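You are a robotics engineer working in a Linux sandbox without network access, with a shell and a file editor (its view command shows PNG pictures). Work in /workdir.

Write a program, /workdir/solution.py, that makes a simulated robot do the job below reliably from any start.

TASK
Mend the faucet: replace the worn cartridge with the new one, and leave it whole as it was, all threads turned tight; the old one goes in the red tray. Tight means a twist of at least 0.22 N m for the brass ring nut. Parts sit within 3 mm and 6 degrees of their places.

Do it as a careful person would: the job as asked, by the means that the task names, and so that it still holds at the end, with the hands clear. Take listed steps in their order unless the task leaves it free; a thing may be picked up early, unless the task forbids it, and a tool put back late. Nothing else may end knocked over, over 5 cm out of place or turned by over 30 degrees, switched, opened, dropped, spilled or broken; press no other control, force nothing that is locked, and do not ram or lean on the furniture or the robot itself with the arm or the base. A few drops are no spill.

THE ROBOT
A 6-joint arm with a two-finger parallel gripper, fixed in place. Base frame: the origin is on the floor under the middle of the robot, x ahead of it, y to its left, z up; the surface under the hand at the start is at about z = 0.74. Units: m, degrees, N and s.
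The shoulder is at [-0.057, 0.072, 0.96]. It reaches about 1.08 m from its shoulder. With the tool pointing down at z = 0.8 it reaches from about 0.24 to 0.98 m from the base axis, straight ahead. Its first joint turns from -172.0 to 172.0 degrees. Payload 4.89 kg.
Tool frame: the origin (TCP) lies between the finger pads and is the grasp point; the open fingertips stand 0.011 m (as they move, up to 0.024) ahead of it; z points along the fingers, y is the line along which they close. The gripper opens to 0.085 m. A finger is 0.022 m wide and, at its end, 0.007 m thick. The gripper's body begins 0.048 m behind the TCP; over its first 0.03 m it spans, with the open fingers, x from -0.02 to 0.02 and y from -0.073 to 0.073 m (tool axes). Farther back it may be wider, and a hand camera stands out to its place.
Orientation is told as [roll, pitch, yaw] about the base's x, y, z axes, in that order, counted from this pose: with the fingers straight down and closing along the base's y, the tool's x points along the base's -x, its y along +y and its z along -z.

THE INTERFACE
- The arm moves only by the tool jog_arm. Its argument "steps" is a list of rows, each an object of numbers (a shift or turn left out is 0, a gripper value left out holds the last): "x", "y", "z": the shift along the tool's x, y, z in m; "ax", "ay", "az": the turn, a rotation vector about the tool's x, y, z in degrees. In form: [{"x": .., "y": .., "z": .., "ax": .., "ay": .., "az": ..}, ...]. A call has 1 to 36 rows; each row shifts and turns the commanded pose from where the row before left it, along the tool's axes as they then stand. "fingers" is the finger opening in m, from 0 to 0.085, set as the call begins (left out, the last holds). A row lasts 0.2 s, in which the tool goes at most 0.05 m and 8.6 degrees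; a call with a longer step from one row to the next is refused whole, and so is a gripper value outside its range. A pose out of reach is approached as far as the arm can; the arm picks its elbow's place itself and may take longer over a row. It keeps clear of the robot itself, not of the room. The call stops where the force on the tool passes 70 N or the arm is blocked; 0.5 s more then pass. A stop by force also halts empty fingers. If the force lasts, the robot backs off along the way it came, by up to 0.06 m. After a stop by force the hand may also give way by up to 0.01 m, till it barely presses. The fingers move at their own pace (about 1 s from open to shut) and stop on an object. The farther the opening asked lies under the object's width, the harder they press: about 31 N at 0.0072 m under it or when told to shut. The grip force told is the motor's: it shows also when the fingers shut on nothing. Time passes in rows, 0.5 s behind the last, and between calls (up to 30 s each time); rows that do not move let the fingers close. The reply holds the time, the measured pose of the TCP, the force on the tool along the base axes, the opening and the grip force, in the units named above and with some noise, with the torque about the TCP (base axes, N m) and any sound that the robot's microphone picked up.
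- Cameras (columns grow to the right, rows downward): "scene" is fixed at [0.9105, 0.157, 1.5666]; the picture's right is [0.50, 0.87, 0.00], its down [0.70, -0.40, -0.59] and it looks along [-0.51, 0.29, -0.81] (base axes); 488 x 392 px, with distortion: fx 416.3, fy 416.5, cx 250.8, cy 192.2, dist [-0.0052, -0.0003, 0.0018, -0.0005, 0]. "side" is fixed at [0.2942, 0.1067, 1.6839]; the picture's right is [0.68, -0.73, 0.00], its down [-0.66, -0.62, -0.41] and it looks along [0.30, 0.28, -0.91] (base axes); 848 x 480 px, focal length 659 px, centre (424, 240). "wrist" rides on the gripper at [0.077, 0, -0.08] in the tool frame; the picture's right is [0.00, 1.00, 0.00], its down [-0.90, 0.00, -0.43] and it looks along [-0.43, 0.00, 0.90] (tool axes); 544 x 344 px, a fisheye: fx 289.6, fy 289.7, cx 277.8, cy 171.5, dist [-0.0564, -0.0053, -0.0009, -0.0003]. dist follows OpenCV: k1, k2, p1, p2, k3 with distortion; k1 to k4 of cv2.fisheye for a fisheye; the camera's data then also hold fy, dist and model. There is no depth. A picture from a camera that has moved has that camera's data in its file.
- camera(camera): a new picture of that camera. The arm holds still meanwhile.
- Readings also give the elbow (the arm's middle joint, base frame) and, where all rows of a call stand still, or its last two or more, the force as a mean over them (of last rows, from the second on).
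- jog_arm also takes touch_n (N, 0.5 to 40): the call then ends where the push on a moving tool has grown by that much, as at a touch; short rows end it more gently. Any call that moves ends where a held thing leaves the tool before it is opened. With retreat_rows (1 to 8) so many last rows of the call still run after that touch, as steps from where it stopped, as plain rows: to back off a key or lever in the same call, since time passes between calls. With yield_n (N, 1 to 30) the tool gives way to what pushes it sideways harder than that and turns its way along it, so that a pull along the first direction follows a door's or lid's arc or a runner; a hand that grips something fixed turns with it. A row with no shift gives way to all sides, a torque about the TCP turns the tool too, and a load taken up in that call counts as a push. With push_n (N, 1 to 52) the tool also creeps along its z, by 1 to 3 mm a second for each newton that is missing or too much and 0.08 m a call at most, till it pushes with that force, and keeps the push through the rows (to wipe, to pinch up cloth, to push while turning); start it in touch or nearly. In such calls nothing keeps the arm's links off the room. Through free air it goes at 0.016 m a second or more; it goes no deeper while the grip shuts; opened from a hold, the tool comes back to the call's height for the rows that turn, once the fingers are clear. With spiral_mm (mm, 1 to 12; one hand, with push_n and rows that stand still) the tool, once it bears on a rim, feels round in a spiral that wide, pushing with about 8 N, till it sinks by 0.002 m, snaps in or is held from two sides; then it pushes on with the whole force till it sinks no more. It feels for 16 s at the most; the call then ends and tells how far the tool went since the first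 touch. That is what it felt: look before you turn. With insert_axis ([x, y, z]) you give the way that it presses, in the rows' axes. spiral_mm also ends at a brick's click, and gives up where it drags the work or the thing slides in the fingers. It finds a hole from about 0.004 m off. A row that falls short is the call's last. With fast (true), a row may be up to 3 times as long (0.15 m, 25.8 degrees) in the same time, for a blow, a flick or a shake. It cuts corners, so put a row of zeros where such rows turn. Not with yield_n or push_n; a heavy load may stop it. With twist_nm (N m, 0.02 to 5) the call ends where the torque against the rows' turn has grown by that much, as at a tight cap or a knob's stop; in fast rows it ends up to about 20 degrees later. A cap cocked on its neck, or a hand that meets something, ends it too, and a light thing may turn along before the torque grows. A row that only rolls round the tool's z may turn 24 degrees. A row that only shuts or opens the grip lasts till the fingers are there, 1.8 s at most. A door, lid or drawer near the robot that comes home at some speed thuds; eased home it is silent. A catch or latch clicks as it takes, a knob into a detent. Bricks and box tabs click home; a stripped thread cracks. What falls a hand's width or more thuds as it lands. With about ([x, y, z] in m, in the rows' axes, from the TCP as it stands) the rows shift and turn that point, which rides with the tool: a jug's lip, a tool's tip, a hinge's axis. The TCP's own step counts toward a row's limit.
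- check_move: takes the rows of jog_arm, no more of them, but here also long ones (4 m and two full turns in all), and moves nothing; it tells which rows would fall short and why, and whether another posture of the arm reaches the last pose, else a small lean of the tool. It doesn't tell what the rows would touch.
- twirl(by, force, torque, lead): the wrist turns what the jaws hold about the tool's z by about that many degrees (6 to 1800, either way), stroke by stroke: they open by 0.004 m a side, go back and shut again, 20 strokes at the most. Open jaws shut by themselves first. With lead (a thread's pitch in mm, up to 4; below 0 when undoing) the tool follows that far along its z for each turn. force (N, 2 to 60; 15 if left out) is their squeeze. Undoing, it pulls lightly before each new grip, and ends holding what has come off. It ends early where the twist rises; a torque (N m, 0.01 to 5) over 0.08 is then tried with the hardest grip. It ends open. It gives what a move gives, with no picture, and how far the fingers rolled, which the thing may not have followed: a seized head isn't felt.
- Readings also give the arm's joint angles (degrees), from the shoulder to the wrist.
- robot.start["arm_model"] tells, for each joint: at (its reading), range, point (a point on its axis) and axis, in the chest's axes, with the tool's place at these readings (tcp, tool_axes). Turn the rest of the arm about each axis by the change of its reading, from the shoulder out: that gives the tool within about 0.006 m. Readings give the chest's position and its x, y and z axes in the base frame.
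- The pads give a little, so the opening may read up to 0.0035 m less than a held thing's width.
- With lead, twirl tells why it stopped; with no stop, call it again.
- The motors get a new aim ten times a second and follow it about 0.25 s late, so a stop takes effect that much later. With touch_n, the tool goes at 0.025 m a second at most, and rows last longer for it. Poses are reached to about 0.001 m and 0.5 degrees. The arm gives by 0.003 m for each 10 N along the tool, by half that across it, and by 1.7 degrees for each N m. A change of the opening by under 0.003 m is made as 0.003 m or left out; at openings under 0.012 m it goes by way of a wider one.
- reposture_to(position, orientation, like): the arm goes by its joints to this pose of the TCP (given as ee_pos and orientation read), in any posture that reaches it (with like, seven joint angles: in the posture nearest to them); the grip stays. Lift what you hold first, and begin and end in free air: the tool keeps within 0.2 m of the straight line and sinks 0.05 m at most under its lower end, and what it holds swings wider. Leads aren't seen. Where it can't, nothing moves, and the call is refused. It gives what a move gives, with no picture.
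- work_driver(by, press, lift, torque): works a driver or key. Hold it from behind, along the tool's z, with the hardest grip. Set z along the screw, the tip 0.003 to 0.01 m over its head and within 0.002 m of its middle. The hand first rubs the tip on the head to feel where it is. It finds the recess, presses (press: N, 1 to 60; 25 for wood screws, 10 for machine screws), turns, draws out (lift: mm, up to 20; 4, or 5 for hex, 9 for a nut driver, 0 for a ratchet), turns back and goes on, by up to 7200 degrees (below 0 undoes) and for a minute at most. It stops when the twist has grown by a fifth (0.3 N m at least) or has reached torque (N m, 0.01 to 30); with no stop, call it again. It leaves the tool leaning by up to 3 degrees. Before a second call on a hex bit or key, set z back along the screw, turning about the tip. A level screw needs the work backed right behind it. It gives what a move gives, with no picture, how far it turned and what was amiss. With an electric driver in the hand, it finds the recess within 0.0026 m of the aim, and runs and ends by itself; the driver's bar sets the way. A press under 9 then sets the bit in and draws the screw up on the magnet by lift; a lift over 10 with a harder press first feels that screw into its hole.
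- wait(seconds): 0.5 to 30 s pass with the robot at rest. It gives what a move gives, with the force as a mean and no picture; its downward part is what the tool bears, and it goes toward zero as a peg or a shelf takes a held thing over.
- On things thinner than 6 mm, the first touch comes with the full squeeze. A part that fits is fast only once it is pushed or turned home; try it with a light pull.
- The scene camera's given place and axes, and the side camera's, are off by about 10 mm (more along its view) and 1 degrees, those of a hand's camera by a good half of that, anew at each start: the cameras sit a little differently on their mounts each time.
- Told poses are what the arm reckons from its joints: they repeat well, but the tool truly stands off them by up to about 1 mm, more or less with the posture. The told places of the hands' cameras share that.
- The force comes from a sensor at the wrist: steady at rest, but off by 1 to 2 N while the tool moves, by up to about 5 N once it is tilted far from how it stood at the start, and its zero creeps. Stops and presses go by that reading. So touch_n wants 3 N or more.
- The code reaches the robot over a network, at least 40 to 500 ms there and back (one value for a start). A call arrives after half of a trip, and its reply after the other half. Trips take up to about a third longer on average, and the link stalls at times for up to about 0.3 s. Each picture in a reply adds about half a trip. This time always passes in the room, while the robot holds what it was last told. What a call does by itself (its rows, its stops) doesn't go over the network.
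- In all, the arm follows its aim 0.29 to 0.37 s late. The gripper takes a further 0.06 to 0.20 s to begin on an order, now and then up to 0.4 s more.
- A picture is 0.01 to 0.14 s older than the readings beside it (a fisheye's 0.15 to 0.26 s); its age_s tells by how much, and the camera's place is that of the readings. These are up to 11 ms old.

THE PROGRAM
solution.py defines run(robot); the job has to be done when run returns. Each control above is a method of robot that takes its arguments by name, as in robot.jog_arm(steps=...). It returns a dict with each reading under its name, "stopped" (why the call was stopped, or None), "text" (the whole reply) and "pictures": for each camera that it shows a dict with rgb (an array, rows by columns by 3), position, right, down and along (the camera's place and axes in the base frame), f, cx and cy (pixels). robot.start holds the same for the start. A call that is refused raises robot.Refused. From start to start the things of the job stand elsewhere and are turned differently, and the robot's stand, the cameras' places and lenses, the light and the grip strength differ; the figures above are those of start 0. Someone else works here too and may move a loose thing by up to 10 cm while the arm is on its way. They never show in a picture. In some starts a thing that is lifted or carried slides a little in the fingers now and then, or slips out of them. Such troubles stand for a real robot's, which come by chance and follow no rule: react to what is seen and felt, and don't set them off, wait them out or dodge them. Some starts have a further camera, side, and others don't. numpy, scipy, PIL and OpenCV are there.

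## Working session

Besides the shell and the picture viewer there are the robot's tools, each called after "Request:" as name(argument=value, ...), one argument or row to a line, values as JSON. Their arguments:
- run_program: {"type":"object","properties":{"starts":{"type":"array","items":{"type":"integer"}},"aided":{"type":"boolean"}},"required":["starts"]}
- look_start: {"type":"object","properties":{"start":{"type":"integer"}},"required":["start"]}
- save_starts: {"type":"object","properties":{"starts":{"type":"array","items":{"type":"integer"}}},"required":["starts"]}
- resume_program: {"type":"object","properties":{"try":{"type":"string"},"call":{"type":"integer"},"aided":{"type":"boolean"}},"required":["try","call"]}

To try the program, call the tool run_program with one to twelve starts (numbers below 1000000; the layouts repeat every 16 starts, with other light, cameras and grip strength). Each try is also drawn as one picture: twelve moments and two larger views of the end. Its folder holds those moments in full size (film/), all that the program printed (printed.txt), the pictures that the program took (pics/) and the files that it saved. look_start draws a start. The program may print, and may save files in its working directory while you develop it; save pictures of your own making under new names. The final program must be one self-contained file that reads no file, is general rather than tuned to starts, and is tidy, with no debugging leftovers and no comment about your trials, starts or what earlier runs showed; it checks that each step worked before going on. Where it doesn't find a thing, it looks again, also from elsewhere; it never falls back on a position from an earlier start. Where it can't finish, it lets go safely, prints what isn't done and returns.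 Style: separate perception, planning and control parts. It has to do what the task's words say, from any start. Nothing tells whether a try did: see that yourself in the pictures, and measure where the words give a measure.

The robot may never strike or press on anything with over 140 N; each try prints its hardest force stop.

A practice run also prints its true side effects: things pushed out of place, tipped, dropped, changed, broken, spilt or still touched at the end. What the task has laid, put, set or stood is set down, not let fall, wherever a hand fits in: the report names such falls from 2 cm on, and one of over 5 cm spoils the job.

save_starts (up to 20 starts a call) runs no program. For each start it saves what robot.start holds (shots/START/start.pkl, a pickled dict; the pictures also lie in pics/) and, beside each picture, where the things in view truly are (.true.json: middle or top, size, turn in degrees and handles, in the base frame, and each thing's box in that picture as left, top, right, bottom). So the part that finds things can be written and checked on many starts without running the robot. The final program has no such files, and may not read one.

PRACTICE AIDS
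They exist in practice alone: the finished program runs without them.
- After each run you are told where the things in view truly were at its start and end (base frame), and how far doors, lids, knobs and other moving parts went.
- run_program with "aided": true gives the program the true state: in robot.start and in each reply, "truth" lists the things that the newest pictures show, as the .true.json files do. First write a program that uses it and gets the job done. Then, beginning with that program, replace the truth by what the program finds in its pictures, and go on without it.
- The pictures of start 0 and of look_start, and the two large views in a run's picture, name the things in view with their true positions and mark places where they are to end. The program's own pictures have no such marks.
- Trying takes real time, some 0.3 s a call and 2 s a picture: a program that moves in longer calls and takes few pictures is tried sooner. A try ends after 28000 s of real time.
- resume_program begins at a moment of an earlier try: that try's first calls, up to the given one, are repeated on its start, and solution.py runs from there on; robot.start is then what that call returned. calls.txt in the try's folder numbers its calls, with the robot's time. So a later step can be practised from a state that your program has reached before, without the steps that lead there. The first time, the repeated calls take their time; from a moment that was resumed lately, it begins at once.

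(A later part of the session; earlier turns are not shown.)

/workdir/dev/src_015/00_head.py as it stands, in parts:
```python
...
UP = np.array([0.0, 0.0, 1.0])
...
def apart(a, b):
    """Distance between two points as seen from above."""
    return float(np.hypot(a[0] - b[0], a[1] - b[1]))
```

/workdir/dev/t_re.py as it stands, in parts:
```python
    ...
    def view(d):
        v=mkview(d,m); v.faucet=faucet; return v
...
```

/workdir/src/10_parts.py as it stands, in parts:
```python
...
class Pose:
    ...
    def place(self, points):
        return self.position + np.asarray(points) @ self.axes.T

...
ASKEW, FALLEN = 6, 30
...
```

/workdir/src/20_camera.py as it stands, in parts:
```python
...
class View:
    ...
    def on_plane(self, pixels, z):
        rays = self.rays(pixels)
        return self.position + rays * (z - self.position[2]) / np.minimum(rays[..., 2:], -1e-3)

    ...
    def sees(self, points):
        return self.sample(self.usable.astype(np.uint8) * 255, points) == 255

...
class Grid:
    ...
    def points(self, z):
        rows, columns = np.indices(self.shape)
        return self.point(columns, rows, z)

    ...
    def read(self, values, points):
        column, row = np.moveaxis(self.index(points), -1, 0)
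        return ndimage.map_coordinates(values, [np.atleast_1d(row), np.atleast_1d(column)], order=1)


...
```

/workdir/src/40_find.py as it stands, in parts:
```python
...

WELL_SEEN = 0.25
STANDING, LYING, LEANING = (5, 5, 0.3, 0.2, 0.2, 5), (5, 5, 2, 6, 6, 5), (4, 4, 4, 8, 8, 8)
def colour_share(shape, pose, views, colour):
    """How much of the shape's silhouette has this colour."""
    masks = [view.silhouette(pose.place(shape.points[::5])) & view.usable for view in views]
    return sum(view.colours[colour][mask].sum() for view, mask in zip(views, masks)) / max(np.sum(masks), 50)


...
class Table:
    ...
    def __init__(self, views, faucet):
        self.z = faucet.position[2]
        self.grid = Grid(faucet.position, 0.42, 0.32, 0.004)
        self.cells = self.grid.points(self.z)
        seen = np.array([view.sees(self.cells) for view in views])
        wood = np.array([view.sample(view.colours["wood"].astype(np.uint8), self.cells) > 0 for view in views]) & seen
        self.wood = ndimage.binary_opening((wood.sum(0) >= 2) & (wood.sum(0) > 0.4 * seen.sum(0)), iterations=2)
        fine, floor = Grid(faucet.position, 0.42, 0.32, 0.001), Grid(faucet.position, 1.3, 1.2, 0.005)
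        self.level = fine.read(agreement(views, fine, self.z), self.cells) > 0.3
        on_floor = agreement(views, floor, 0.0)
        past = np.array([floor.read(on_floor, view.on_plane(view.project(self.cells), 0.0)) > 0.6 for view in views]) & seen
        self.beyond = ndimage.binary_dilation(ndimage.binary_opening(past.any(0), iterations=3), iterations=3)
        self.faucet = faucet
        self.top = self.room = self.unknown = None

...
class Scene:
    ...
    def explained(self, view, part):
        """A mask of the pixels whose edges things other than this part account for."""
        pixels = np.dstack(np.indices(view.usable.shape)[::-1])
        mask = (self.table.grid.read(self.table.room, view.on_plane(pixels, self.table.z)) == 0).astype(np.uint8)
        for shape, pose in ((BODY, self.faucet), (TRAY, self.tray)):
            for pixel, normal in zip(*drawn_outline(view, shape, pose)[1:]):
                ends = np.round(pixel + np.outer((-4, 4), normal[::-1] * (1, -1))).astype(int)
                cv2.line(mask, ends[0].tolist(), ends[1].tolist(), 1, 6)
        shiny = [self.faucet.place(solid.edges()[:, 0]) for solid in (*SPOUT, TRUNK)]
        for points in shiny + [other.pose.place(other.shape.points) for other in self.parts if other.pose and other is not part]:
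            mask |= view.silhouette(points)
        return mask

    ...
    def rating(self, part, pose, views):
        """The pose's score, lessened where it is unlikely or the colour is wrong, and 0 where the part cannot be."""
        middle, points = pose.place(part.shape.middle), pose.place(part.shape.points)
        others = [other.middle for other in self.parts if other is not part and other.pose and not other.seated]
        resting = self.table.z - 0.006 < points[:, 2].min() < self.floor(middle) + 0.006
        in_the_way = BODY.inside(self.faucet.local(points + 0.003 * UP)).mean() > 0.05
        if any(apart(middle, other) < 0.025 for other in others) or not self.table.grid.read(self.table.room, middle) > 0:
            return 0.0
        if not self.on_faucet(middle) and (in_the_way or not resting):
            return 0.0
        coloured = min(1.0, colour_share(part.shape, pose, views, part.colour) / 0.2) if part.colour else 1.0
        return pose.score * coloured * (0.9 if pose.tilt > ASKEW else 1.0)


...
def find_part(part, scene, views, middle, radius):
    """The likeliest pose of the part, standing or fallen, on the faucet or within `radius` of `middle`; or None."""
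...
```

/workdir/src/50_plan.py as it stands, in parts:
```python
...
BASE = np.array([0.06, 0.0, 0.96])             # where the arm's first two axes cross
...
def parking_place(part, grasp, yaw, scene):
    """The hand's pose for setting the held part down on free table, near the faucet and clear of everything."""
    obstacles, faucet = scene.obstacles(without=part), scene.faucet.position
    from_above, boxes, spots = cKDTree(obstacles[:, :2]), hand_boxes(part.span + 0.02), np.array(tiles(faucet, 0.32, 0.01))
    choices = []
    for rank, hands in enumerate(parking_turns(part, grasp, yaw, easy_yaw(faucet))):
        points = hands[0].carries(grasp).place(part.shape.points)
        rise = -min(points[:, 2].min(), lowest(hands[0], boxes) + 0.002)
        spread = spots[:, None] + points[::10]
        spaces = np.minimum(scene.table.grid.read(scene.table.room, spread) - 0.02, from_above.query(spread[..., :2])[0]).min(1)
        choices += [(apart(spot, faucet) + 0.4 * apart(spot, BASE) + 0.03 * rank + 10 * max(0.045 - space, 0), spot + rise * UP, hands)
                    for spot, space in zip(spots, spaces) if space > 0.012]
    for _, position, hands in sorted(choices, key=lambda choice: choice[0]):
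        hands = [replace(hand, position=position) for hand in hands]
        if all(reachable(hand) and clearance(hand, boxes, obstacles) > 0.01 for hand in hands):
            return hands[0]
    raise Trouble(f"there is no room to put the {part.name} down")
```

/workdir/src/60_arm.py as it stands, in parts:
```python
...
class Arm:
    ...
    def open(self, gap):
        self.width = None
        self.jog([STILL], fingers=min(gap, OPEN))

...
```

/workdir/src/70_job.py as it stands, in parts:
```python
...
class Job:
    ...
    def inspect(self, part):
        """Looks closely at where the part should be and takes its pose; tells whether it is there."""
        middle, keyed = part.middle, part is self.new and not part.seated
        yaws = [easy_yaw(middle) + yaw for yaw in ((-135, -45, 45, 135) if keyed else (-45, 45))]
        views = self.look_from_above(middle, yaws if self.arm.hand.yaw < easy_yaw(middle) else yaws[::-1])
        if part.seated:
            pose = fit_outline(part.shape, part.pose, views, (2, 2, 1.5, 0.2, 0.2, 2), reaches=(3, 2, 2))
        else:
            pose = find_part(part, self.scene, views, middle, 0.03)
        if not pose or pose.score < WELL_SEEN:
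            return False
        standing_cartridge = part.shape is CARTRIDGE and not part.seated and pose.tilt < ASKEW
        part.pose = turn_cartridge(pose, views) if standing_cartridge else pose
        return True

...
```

View /workdir/tmp/m.png

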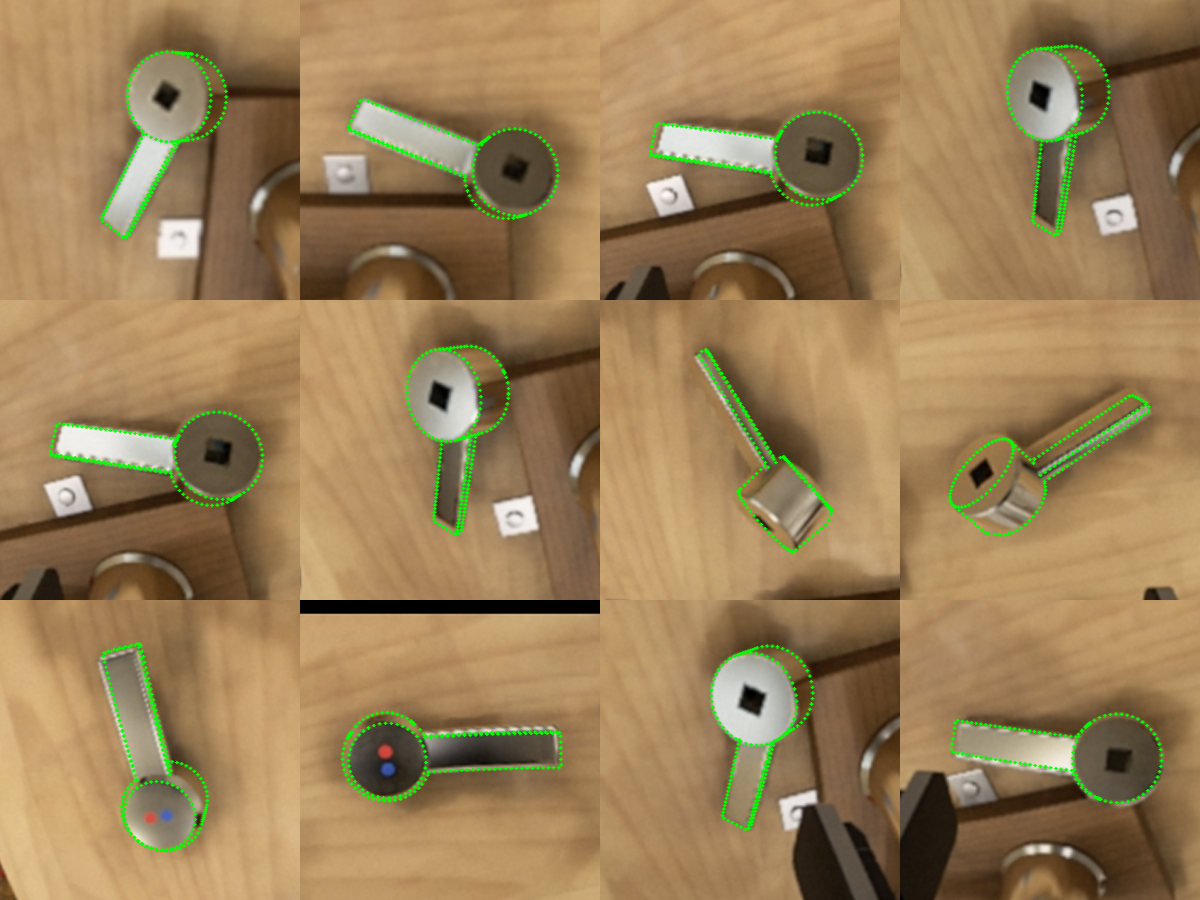

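View /workdir/tmp/m2.png

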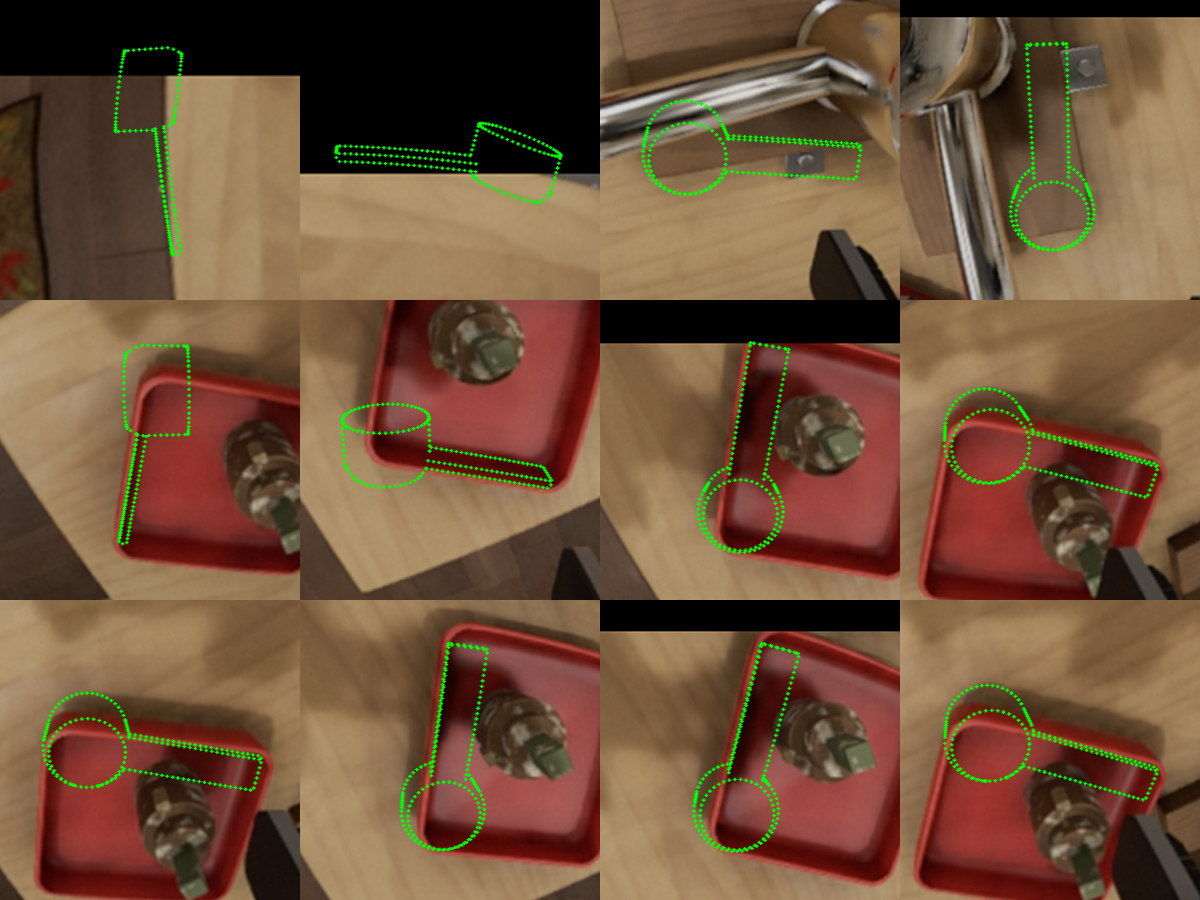

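```bash
cd /workdir && python - <<'E'
def sub(path, old, new, cnt=1):
    s=open(path).read(); assert s.count(old)>=1, (path, old); open(path,'w').write(s.replace(old,new,cnt))
p='src/40_find.py'
sub(p,'''        mask = (self.table.grid.read(self.table.room, view.on_plane(pixels, self.table.z)) == 0).astype(np.uint8)''',
'''        mask = (self.table.grid.read(self.table.room, view.on_plane(pixels, self.table.z)) < 0.012).astype(np.uint8)''')
sub(p,'''        coloured = min(1.0, colour_share(part.shape, pose, views, part.colour) / 0.2) if part.colour else 1.0
        return pose.score * coloured * (0.9 if pose.tilt > ASKEW else 1.0)
''','''        doubts = (np.mean([view.sees(points[None]) for view in views]) / 0.7,
                  (1 - colour_share(part.shape, pose, views, "red")) / 0.7,
                  colour_share(part.shape, pose, views, part.colour) / 0.2 if part.colour else 1.0,
                  0.9 if pose.tilt > ASKEW else 1.0)
        return pose.score * np.prod(np.minimum(doubts, 1.0))
''')
sub(p,'''"""The pose's score, lessened where it is unlikely or the colour is wrong, and 0 where the part cannot be."""''',
'''"""The pose's score: less if it is hardly in view, of the wrong colour or not upright; 0 where the part cannot be."""''')
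sub(p,'''        self.faucet = faucet
        self.top =''','''        self.from_edge = ndimage.distance_transform_edt(~self.beyond) * self.grid.cell
        self.faucet = faucet
        self.top =''')
p='src/50_plan.py'
sub(p,'''    choices = []
    for rank, hands in enumerate(parking_turns''','''    costs = np.linalg.norm(spots - faucet, axis=1) + np.maximum(0.22 - scene.table.grid.read(scene.table.from_edge, spots), 0)
    choices = []
    for rank, hands in enumerate(parking_turns''')
sub(p,'''        choices += [(apart(spot, faucet) + 0.4 * apart(spot, BASE) + 0.03 * rank + 10 * max(0.045 - space, 0), spot + rise * UP, hands)
                    for spot, space in zip(spots, spaces) if space > 0.012]''','''        choices += [(cost + 0.03 * rank + 10 * max(0.04 - space, 0), spot + rise * UP, hands)
                    for spot, cost, space in zip(spots, costs, spaces) if space > 0.012]''')
sub(p,"on free table, near the faucet and clear of everything.","on free table: near the faucet, far from the edge, clear of all.")
p='src/70_job.py'
sub(p,'''            pose = find_part(part, self.scene, views, middle, 0.03)
''','''            pose = find_part(part, self.scene, views, middle, 0.03)
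            if not pose or pose.score < CLEARLY_SEEN or apart(pose.place(part.shape.middle), middle) > 0.02:
                pose = find_part(part, self.scene, views, middle, 0.1)
''')
sub('src/40_find.py',"WELL_SEEN = 0.25","WELL_SEEN, CLEARLY_SEEN = 0.25, 0.32")
E
cd dev;  python t_fp.py 016_start4 lever 46:0.14 56:0.03 275:0.03 283:0.03 297:0.03 315:0.03 267:0.1;  python t_fp.py 016_start9 lever  52:0.03 298:0.03 325:0.05 43:0.1; python t_re.py 016_start9 016_start1 | grep TRUE
```

```text
46 0.14 TRUE [0.424, 0.276, 0.013] -64.0 175 => [696.18 561.03 780.93] yaw -178 tilt 106 sc 0.18 [667.16 543.61 776.21] 39s
56 0.03 TRUE [0.424, 0.276, 0.013] -64.0 175 => [727.01 610.79 756.61] yaw 170 tilt 0 sc 0.12 [697.79 615.82 773.59] 4s
275 0.03 TRUE [0.424, 0.276, 0.013] -64.0 175 => [836.91 375.62 766.01] yaw 45 tilt 114 sc 0.23 [846.67 407.22 757.41] 2s
283 0.03 TRUE [0.424, 0.276, 0.013] -64.0 175 => [845.24 391.01 760.84] yaw 44 tilt 87 sc 0.24 [854.31 423.69 756.64] 2s
297 0.03 TRUE [0.424, 0.276, 0.013] -64.0 175 => [833.91 408.51 772.26] yaw 152 tilt 154 sc 0.24 [809.72 429.43 760.2 ] 2s
315 0.03 TRUE [0.424, 0.276, 0.013] -64.0 175 => [828.75 412.64 772.47] yaw 145 tilt 162 sc 0.25 [805.96 434.84 760.02] 2s
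267 0.1 TRUE [0.424, 0.276, 0.013] -64.0 175 => [800.03 531.16 763.39] yaw -113 tilt 99 sc 0.20 [773.37 511.1  756.  ] 23s
52 0.03 TRUE [0.604, 0.449, 0.758] -28.0 141 => [571.18 454.1  772.66] yaw -28 tilt 144 sc 0.41 [603.03 448.24 761.76] 4s
298 0.03 TRUE [0.478, 0.494, 0.759] -146.0 124 => [511.08 499.45 765.06] yaw -144 tilt 102 sc 0.34 [478.04 496.22 756.95] 2s
325 0.05 TRUE [0.463, 0.428, 0.758] 178.0 0 => [491.99 427.12 741.32] yaw 177 tilt 0 sc 0.46 [462.37 428.74 758.29] 10s
43 0.1 TRUE [0.604, 0.449, 0.758] -28.0 141 => [572.16 453.29 769.87] yaw -28 tilt 143 sc 0.44 [603.67 448.28 757.64] 19s
52 lever TRUE [0.604, 0.449, 0.758] -28.0 141 => [571.18 454.1  772.66] yaw -28 tilt 144 sc 0.41 4.8s
80 dome TRUE [0.487, 0.419, 0.755] 0.0 0 => [486.58 418.55 741.46] yaw 1 tilt 0 sc 0.47 0.7s
124 nut TRUE [0.707, 0.39, 0.748] 29.0 0 => [706.59 389.97 741.21] yaw 0 tilt 0 sc 0.74 0.6s
154 worn cartridge TRUE [0.819, 0.482, 0.783] 0.0 0 => [819.45 483.31 741.98] yaw -2 tilt 0 sc 0.36 0.8s
160 new cartridge TRUE [0.471, 0.52, 0.779] -98.0 0 => [470.98 519.09 741.4 ] yaw -6 tilt 0 sc 0.47 0.7s
162 new cartridge TRUE [0.471, 0.52, 0.779] -98.0 0 => [471.21 518.83 741.44] yaw 79 tilt 0 sc 0.52 0.7s
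193 nut TRUE [0.707, 0.39, 0.748] 29.0 0 => [706.42 390.04 741.15] yaw 1 tilt 0 sc 0.75 0.6s
237 dome TRUE [0.487, 0.419, 0.755] 0.0 0 => [486.4  418.74 741.5 ] yaw 0 tilt 0 sc 0.48 0.7s
270 lever TRUE [0.604, 0.449, 0.758] -28.0 141 => [571.31 453.84 772.42] yaw -28 tilt 144 sc 0.39 4.6s
298 lever TRUE [0.478, 0.494, 0.759] -146.0 124 => [511.08 499.45 765.06] yaw -144 tilt 102 sc 0.34 2.4s
47 lever TRUE [0.578, 0.51, 0.758] 0.0 0 => [548.38 509.04 739.53] yaw 0 tilt 0 sc 0.48 2.0s
75 dome TRUE [0.507, 0.64, 0.755] 0.0 0 => [507.81 639.36 739.82] yaw -0 tilt 0 sc 0.46 0.5s
116 nut TRUE [0.467, 0.479, 0.748] 45.0 0 => [467.54 478.62 739.63] yaw -1 tilt 0 sc 0.70 0.5s
144 worn cartridge TRUE [0.716, 0.474, 0.783] 0.0 0 => [717.11 474.27 740.4 ] yaw -1 tilt 0 sc 0.42 0.6s
148 new cartridge TRUE [0.418, 0.548, 0.779] 148.0 0 => [418.35 546.8  739.8 ] yaw 60 tilt 0 sc 0.48 0.6s
150 new cartridge TRUE [0.418, 0.548, 0.779] 148.0 0 => [418.4  546.66 739.72] yaw 59 tilt 0 sc 0.51 0.6s
186 nut TRUE [0.467, 0.479, 0.748] 45.0 0 => [467.37 478.39 739.68] yaw -0 tilt 0 sc 0.71 0.5s
228 dome TRUE [0.507, 0.64, 0.755] 0.0 0 => [507.79 639.48 739.72] yaw -0 tilt 0 sc 0.47 0.5s
260 lever TRUE [0.578, 0.51, 0.758] 0.0 0 => [548.38 509.06 739.57] yaw 0 tilt 0 sc 0.50 2.0s
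```

```bash
cd /workdir/dev; python t_plan.py 016_start4 016_start9 015_start3 | cut -c1-220
```

```text
016_start4 [0.64 0.58 0.74] easy 35.70637782766412
 park lever [638. 580. 888.] yaw 0 p 0 -> [-30. 120.  26.] 0.4s
 park dome [638. 580. 853.] yaw 36 p 0 -> [-130.    0.   26.] 0.9s
 park nut [638. 580. 857.] yaw 36 p 0 -> [-110.   90.   24.] 0.5s
  lever (89, 9) at [-146.   50.]: [y102 p-30 c-4 -> [ -30. -120.   20.] y-54 p59 tilt 0 2s]
  lever (89, 9) at [  70. -169.]: [y-138 p0 c15 -> [ -20. -130.   18.] y-54 p66 tilt 23 2s]
  lever (-89, 9) at [-142. -136.]: [y-90 p0 c3 -> [-110. -160.   18.] y-54 p66 tilt 23 2s]
  lever (-89, 9) at [  63. -105.]: [y186 p0 c6 -> [-110. -160.   18.] y-54 p66 tilt 23 2s]
  dome (180, 0) at [-134.  -79.]: [y165 p-30 c14 -> [-130.  -20.   33.] y-54 p66 tilt 84 4s] [y-54 p-30 c33 -> [-170.   20.   20.] y-54 p60 tilt 0 4s]
  dome (180, 0) at [-109.  -48.]: [y0 p-30 c12 -> [-130.  -20.   33.] y-54 p66 tilt 84 4s] [y-54 p-30 c33 -> [-170.   20.   20.] y-54 p60 tilt 0 4s]
  dome (0, 97) at [  65. -108.]: [y132 p-15 c15 -> [-200.   50.   24.] y-54 p66 tilt 16 4s]
  dome (0, 97) at [-136.  -61.]: [y168 p-30 c14 -> [-110.  -90.   18.] y-54 p66 tilt 1 4s]
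  nut (180, 0) at [-96.  84.]: [y15 p-30 c11 -> [ -40. -140.   28.] y-54 p66 tilt 84 3s] [y-54 p-15 c24 -> [-100. -100.   20.] y-54 p66 tilt 9 2s]
  nut (180, 0) at [ -51. -142.]: [y30 p-30 c34 -> [ -40. -140.   28.] y-54 p66 tilt 84 3s] [y-54 p-15 c24 -> [-100. -100.   20.] y-54 p66 tilt 9 2s]
  nut (0, 90) at [119.  86.]: the nut is out of reach
  nut (0, 90) at [100.  91.]: [y72 p-15 c-8 -> [-100. -100.   20.] y-54 p66 tilt 9 2s]
  new cartridge (0, 90) at [ -20. -107.]: [y108 p-30 c10 -> [-190.  120.   28.] y-54 p60 tilt 0 3s]
  new cartridge (0, 90) at [  16. -162.]: [y72 p-30 c46 -> [-190.  120.   28.] y-54 p60 tilt 0 3s]
016_start9 [0.64 0.53 0.74] easy 32.727048390656634
 park lever [636. 530. 889.] yaw -0 p 0 -> [-100. -100.   26.] 0.4s
 park dome [636. 530. 854.] yaw 36 p 0 -> [-250.  -20.   26.] 0.9s
 park nut [636. 530. 858.] yaw 36 p 0 -> [  80. -120.   24.] 0.4s
  lever (89, 9) at [  44. -166.]: [y114 p-30 c-4 -> [-110.  -80.   20.] y-57 p59 tilt 0 2s]
  lever (89, 9) at [-132.   57.]: [y-54 p-15 c6 -> [-110.  -80.   18.] y-57 p66 tilt 8 1s]
  lever (-89, 9) at [ -89. -136.]: [y186 p0 c57 -> [-150. -110.   18.] y-57 p66 tilt 23 1s]
  lever (-89, 9) at [-147.  -71.]: [y198 p0 c-1 -> [-150. -110.   18.] y-57 p66 tilt 23 1s]
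  dome (180, 0) at [-112.   11.]: [y45 p0 c9 -> [-250.  -50.   33.] y-57 p66 tilt 114 4s] [y-57 p-30 c27 -> [-250.  -50.   20.] y-57 p60 tilt 0 3s]
  dome (180, 0) at [-98. -28.]: [y30 p0 c9 -> [-250.  -50.   33.] y-57 p66 tilt 114 3s] [y-57 p-30 c27 -> [-250.  -50.   20.] y-57 p60 tilt 0 3s]
  dome (0, 97) at [  -9. -146.]: [y-0 p0 c5 -> [-250.  -50.   29.] y-57 p66 tilt 31 3s] [y-57 p-30 c30 -> [-250.  -50.   20.] y-57 p60 tilt 0 3s]
  dome (0, 97) at [   4. -168.]: [y168 p-30 c22 -> [-250.  -50.   18.] y-57 p66 tilt 1 3s]
  nut (180, 0) at [-99.  12.]: [y-30 p0 c8 -> [-160. -160.   32.] y-57 p66 tilt 114 2s] [y-57 p-15 c22 -> [  90. -130.   20.] y-57 p66 tilt 9 2s]
  nut (180, 0) at [-97. -14.]: [y30 p0 c4 -> [-160. -160.   32.] y-57 p66 tilt 114 2s] [y-57 p-15 c22 -> [  90. -130.   20.] y-57 p66 tilt 9 2s]
  nut (0, 90) at [  46. -146.]: [y12 p0 c35 -> [-220.  -90.   35.] y123 p0 tilt 90 2s] [y-57 p-30 c10 -> [  90. -130.   20.] y-57 p60 tilt 0 2s]
  nut (0, 90) at [  97. -136.]: [y24 p-30 c36 -> [  90. -130.   20.] y-57 p60 tilt 0 2s]
  new cartridge (0, 90) at [-131.   65.]: [y24 p0 c20 -> [-130.  -20.   29.] y123 p0 tilt 90 2s] [y-57 p-30 c14 -> [-150.   20.   28.] y-57 p60 tilt 0 2s]
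  new cartridge (0, 90) at [   6. -117.]: [y84 p0 c0 -> [-160.   30.   32.] y-57 p66 tilt 24 2s]
015_start3 [0.59 0.53 0.74] easy 34.84011764214529
 park lever [587. 530. 888.] yaw -0 p 0 -> [-180.   40.   26.] 0.3s
 park dome [587. 530. 853.] yaw 36 p 0 -> [-130.  -40.   26.] 0.9s
 park nut [587. 530. 857.] yaw 36 p 0 -> [  30. -140.   24.] 0.4s
  lever (89, 9) at [-101.   90.]: [y102 p-15 c13 -> [-200.  -90.   18.] y-55 p66 tilt 8 2s]
  lever (89, 9) at [-132.   55.]: [y54 p-15 c27 -> [-200.  -90.   18.] y-55 p66 tilt 8 2s]
  lever (-89, 9) at [ -40. -170.]: [y-54 p0 c10 -> [-250.  -60.   18.] y-55 p66 tilt 23 2s]
  lever (-89, 9) at [-116.   26.]: [y-18 p-15 c8 -> [-250.  -60.   18.] y-55 p66 tilt 8 2s]
  dome (180, 0) at [  93. -147.]: [y30 p-30 c15 -> [-200.  -70.   33.] y-55 p66 tilt 84 3s] [y-55 p-30 c32 -> [-200.  -70.   20.] y-55 p60 tilt 0 4s]
  dome (180, 0) at [-90. -19.]: [y-15 p0 c9 -> [-200.  -70.   33.] y-55 p66 tilt 114 4s] [y-55 p-30 c32 -> [-200.  -70.   20.] y-55 p60 tilt 0 4s]
  dome (0, 97) at [-130. -103.]: [y36 p-30 c17 -> [-200.  -90.   18.] y-55 p66 tilt 1 3s]
  dome (0, 97) at [-145.  -13.]: [y204 p0 c3 -> [-190. -100.   29.] y-55 p66 tilt 31 3s] [y-55 p-30 c37 -> [-200.  -70.   20.] y-55 p60 tilt 0 4s]
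  nut (180, 0) at [-98.  93.]: [y45 p-15 c15 -> [-200. -100.   30.] y-55 p66 tilt 99 2s] [y-55 p-30 c24 -> [  30. -150.   20.] y-55 p60 tilt 0 2s]
  nut (180, 0) at [  46. -148.]: [y30 p-30 c10 -> [-200. -100.   28.] y-55 p66 tilt 84 2s] [y-55 p-30 c24 -> [  30. -150.   20.] y-55 p60 tilt 0 2s]
  nut (0, 90) at [-139. -118.]: [y-36 p-15 c10 -> [  30. -150.   20.] y-55 p66 tilt 9 2s]
  nut (0, 90) at [-95.  83.]: [y-48 p0 c6 -> [  30. -150.   25.] y-55 p66 tilt 24 2s]
  new cartridge (0, 90) at [-124. -169.]: [y156 p-30 c29 -> [ -40. -120.   28.] y-55 p60 tilt 0 2s]
  new cartridge (0, 90) at [ -73. -108.]: [y-0 p-30 c18 -> [ -40. -120.   28.] y-55 p60 tilt 0 2s]
```

```bash
cd /workdir && wc -l src/*.py && cat mk.sh && cat dev/v.sh && cat src/00_head.py src/10_parts.py
```

```text
   58 src/00_head.py
  234 src/10_parts.py
  252 src/20_camera.py
   87 src/30_fit.py
  245 src/40_find.py
  193 src/50_plan.py
  125 src/60_arm.py
  359 src/70_job.py
 1553 total
#!/bin/bash
cd /workdir
if [ "$1" = final ]; then cat src/*.py > solution.py; else cat src/*.py dev/tail.py > solution.py; fi
python -c "import ast;ast.parse(open('solution.py').read())" && python -c "import solution" && wc -l solution.py
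#!/bin/bash
# compact view of a run's prints
sed -E -e 's/; the commanded pose now lies[^z]* z / z /' -e 's/the force on the tool changed by as much as was asked/touch/' -e 's/ +/ /g' -e 's/Hand\(|Pose\(/(/g' -e 's/ p 0\)/)/g' -e 's/ tilt 0\.[0-9]//g' -e 's/ truetilt 0//' -e 's/=> None//' -e 's/2 views //g' /workdir/runs/$1/printed.txt | grep -v -E "\* jog_arm stopped in row [0-9]+: touch" | cut -c1-${2:-190}
"""Replaces the cartridge of a single-lever faucet.

Perception calibrates the hand camera on the table's grain and finds every part by
fitting its outline to the pictures.  Planning chooses resting places, grips and routes.
Control moves the arm and feels each part home.  Job runs the steps and checks each one.
Units are m, degrees and N, in the robot's base frame unless said otherwise.
"""
import copy
from dataclasses import dataclass, field, replace
from functools import cached_property

import cv2
import numpy as np
from scipy import ndimage
from scipy.optimize import least_squares
from scipy.spatial import cKDTree
from scipy.spatial.transform import Rotation

UP = np.array([0.0, 0.0, 1.0])
TABLE_GUESS = 0.74


class Trouble(Exception):
    """A step could not be done."""


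class Mishap(Exception):
    """A part slipped or was not where it was seen; the step can be begun again."""


def turn(axis, degrees):
    return Rotation.from_euler(axis, degrees, degrees=True).as_matrix()


def heading(degrees):
    return np.array([np.cos(np.radians(degrees)), np.sin(np.radians(degrees)), 0.0])


def bearing(vector):
    return np.degrees(np.arctan2(vector[1], vector[0]))


def wrap(degrees, period=360.0):
    return (degrees + period / 2) % period - period / 2


def at_height(point, z):
    return np.array([point[0], point[1], z], float)


def unit(vectors):
    return vectors / np.maximum(np.linalg.norm(vectors, axis=-1, keepdims=True), 1e-12)


def apart(a, b):
    """Distance between two points as seen from above."""
    return float(np.hypot(a[0] - b[0], a[1] - b[1]))


# ---------------------------------------------------------------- the parts and the hand

OPEN = 0.085


def fingertip(gap):
    """How far the fingertips stand ahead of the TCP at this opening."""
    return np.sqrt(0.0572 ** 2 - (gap / 2 - 0.005) ** 2) - 0.0325


@dataclass
class Pose:
    """Where a shape stands, and the share of its outline that the pictures bear out."""
    position: np.ndarray
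    axes: np.ndarray = field(default_factory=lambda: np.eye(3))
    score: float = 0.0

    @property
    def yaw(self):
        return bearing(self.axes[:, 0])

    @property
    def tilt(self):
        return np.degrees(np.arccos(np.clip(self.axes[2, 2], -1, 1)))

    def place(self, points):
        return self.position + np.asarray(points) @ self.axes.T

    def local(self, points):
        return (np.asarray(points) - self.position) @ self.axes

    def moved(self, step, pivot):
        """After a shift step[:3] and a turn step[3:] (radians) about the pivot."""
        spin = Rotation.from_rotvec(step[3:]).as_matrix()
        return Pose(pivot + spin @ (self.position - pivot) + step[:3], spin @ self.axes)


@dataclass
class Hand:
    """A pose of the tool.  Its yaw is not wrapped, so it also tells how far the wrist is wound."""
    position: np.ndarray
    yaw: float
    pitch: float = 0.0
    roll: float = 0.0

    @property
    def axes(self):
        return turn("xyz", (self.roll, self.pitch, self.yaw)) * (-1, 1, -1)

    def raised(self, rise):
        return replace(self, position=self.position + rise * UP)

    def at(self, z):
        return replace(self, position=at_height(self.position, z))

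    def towards(self, other, share):
        return Hand(*(a + share * (b - a) for a, b in zip(vars(self).values(), vars(other).values())))

    def grasp_of(self, pose):
        """A pose in the room, told in the tool's frame."""
        return Pose((pose.position - self.position) @ self.axes, self.axes.T @ pose.axes)

    def carries(self, grasp):
        """A pose in the tool's frame, told in the room."""
        return Pose(self.position + self.axes @ grasp.position, self.axes @ grasp.axes)


class Lathe:
    """A solid of revolution about z; its (radius, z) profile in mm runs anticlockwise."""

    def __init__(self, profile, spacing=2.5):
        self.profile = np.array(profile, float)
        self.spacing = spacing
        self.section = np.zeros((4 * int(self.profile[:, 1].max()) + 12, 4 * int(self.profile[:, 0].max()) + 12), np.uint8)
        cv2.fillPoly(self.section, [np.round(4 * self.profile + (0, 4)).astype(np.int32)], 1)

    def inside(self, points):
        row = np.clip(np.round(4000 * points[..., 2]).astype(int) + 4, 0, self.section.shape[0] - 1)
        column = np.minimum(np.round(4000 * np.hypot(points[..., 0], points[..., 1])).astype(int), self.section.shape[1] - 1)
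        return self.section[row, column] > 0

    def edges(self):
        """Rows of: point, tangent, and the normals of the two faces that meet there."""
        sides = np.roll(self.profile, -1, 0) - self.profile
        normals = unit(sides[:, ::-1] * (1, -1))
        rows = []

        def spun(flat, angles):
            return np.stack(np.broadcast_arrays(flat[0] * np.cos(angles), flat[0] * np.sin(angles), flat[1]), -1)

        for corner, side, before, normal in zip(self.profile, sides, np.roll(normals, 1, 0), normals):
            angles = np.linspace(0, 2 * np.pi, int(2 * np.pi * corner[0] / self.spacing), endpoint=False)
            rows.append([spun(corner / 1000, angles), spun((1, 0), angles + np.pi / 2),
                         spun(before, angles), spun(normal, angles)])
            angles, count = np.arange(48) * np.pi / 24, int(round(np.linalg.norm(side) / self.spacing))
            for share in (np.arange(count) + 0.5) / max(count, 1) if abs(normal[0]) > 0.1 and corner[0] else ():
                rows.append([spun((corner + share * side) / 1000, angles), spun(unit(side), angles),
                             spun(normal, angles - np.pi / 48), spun(normal, angles + np.pi / 48)])
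        return np.concatenate([np.stack(row, 1) for row in rows])


class Block:
    """A box of this size in mm about the origin."""

    def __init__(self, size, spacing=2.5):
        self.half, self.spacing = np.array(size) / 2000, spacing / 1000

    def inside(self, points):
        return (np.abs(points) < self.half).all(-1)

    def edges(self):
        rows = []
        for along in range(3):
            tangent, u, v = np.roll(np.eye(3), -along, 0)
            count = max(1, int(2 * self.half[along] / self.spacing))
            for share in (np.arange(count) + 0.5) * 2 / count - 1:
                for first, second in ((u, v), (u, -v), (-u, v), (-u, -v)):
                    rows.append([(share * tangent + first + second) * self.half, tangent, first, second])
        return np.array(rows)


class Placed:
    """A solid with its origin at this place in mm, turned by `pitch` about y."""

    def __init__(self, solid, origin, pitch=0.0):
        self.solid, self.origin, self.axes = solid, np.array(origin) / 1000, turn("y", pitch)

    def inside(self, points):
        return self.solid.inside((points - self.origin) @ self.axes)

    def edges(self):
        rows = self.solid.edges() @ self.axes.T
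        rows[:, 0] += self.origin
        return rows


class Shape:
    """A union of solids, in a frame at the middle of the part's foot."""

    def __init__(self, *solids):
        self.solids = solids
        self.points, self.tangents, first, second = np.concatenate([s.edges() for s in solids]).transpose(1, 0, 2)
        self.faces = np.stack([first, second])
        self.crease = (first * second).sum(-1) < np.cos(np.radians(35))
        self.low, self.high = self.points.min(0), self.points.max(0)
        self.middle = np.array([0.0, 0.0, self.high[2] / 2])

    def inside(self, points):
        return np.any([solid.inside(points) for solid in self.solids], 0)

    def outline(self, eye):
        """Points and tangents of the creases and the silhouette that an eye at this place sees."""
        sight = unit(eye - self.points)
        front = (self.faces * sight).sum(-1) > 0
        drawn = np.flatnonzero((front[0] != front[1]) | (self.crease & front[0]))
        start = self.points[drawn] + 0.0007 * unit(self.faces[:, drawn].sum(0))
        path = start[:, None] + sight[drawn, None] * (np.arange(1, 19)[:, None] ** 1.35 * 0.0012)
        drawn = drawn[~self.inside(path).any(1)]
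        return self.points[drawn], self.tangents[drawn]


def rod(radius, length):
    return Lathe([(0, 0), (radius, 0), (radius, length), (0, length)], spacing=4)


HANDLE = Block((63, 16, 4))
LUG = Placed(Block((6, 3, 10), spacing=1.2), (0, -18.5, 34))
BOARD = (Placed(Block((170, 100, 16.4), spacing=5), (26, 0, 8.2)),
         *[Placed(Block((24, 22, 2), spacing=4), (26, y, 1)) for y in (-61, 61)])
SPOUT = (Placed(rod(10.5, 105), (18, 0, 47), 76.5), Placed(rod(9, 38), (120, 0, 71), 133))
TRUNK = Lathe([(0, 16), (30, 16), (30, 20), (26, 20), (26, 86), (20, 86), (20, 97), (0, 97)], spacing=4)

LEVER = Shape(Lathe([(0, 0), (19.5, 0), (20, 21), (17, 26.3), (0, 26.3)]), Placed(HANDLE, (48, 0, 26), -11))
DOME = Shape(Lathe([(24.5, 0), (26.7, 0), (26.7, 17), (25, 24), (22, 28), (16, 31), (13, 31), (13, 29), (24.5, 19)]))
NUT = Shape(Lathe([(20.5, 0), (23.1, 0), (23.1, 16), (12.7, 16), (12.7, 13.7), (20.5, 13.7)]))
CARTRIDGE = Shape(Lathe([(0, 0), (17.2, 0), (17.2, 41.5), (12, 41.5), (12, 53), (0, 53)]),
                  Placed(Block((9, 9, 24.4)), (0, 0, 65.2)), LUG)
TRAY = Shape(*[Placed(Block((3, 84, 28), spacing=4), (x, 0, 14)) for x in (-53.5, 53.5)],
             *[Placed(Block((94, 3, 28), spacing=4), (0, y, 14)) for y in (-48.5, 48.5)])
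BODY = Shape(*BOARD, *SPOUT, TRUNK)
WHOLE = Shape(*BOARD, *SPOUT, Placed(HANDLE, (48, 0, 147), -11),
              Lathe([(0, 16), (30, 16), (30, 20), (26, 20), (26.5, 103), (25, 110), (19.5, 116), (20, 142), (17, 147.3),
                     (0, 147.3)], spacing=4))

BOARD_TOP, TRAY_FLOOR = 0.016, 0.004
ASKEW, FALLEN = 6, 30
LEVER_RESTS = (0, 0), (89, 9), (-89, 9), (120, 3), (-120, 3), (148, -1), (-148, -1), (180, -4.6)


@dataclass(eq=False)
class Part:
    """A loose part of the faucet, and what is known of where it is."""
    name: str
    shape: Shape
    seat: float        # its foot above the table when it is put into the faucet
    rim: float         # how far above its seat it first meets the faucet
    slack: float       # stopping less than this above its seat, it is past every rim
    hold: float        # the TCP above its foot when it is gripped standing
    width: float       # between the pads then
    grips: tuple       # the yaws of the hand on it then, best first
    pinch: float       # how far from its foot it is gripped when it has fallen
    girth: float       # between the pads then
    rests: tuple       # how it can rest on a table, standing first: roll, pitch, and the yaws worth telling apart
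    colour: str = ""
    pose: Pose = None
    seated: bool = True

    @property
    def round(self):
        return self.shape in (DOME, NUT)

    @property
    def middle(self):
        return self.pose.place(self.shape.middle)

    @property
    def span(self):
        return self.girth if self.pose.tilt > FALLEN else self.width


def faucet_parts():
    """The lever, dome, nut, worn cartridge and new cartridge."""
    anyhow = range(0, 360, 12)
    lever = Part("lever", LEVER, seat=0.121, rim=0.014, slack=0.009, hold=0.026, width=0.040, pinch=0.002, girth=0.039,
                 grips=(0, 180, 20, -20, 160, 200, 40, -40, 140, 220),
                 rests=tuple((roll, pitch, anyhow) for roll, pitch in LEVER_RESTS))
    dome = Part("dome", DOME, seat=0.086, rim=0.018, slack=0.009, hold=0.026, width=0.053, pinch=0.012, girth=0.053,
                grips=tuple(anyhow), rests=((0, 0, [0]), (180, 0, [0]), (0, 97, anyhow)))
    nut = Part("nut", NUT, seat=0.092, rim=0.008, slack=0.0035, hold=0.024, width=0.046, pinch=0.012, girth=0.046,
               grips=tuple(anyhow), rests=((0, 0, [0]), (180, 0, [0]), (0, 90, anyhow)), colour="brass")
    worn = Part("worn cartridge", CARTRIDGE, seat=0.059, rim=0.038, slack=0.007, hold=0.079, width=0.009, pinch=0.022,
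                girth=0.0344, grips=(0, 90, 180, 270), rests=((0, 0, [0, 30, 60]), (0, 90, anyhow)))
    return lever, dome, nut, worn, replace(worn, name="new cartridge", colour="blue", seated=False)
```

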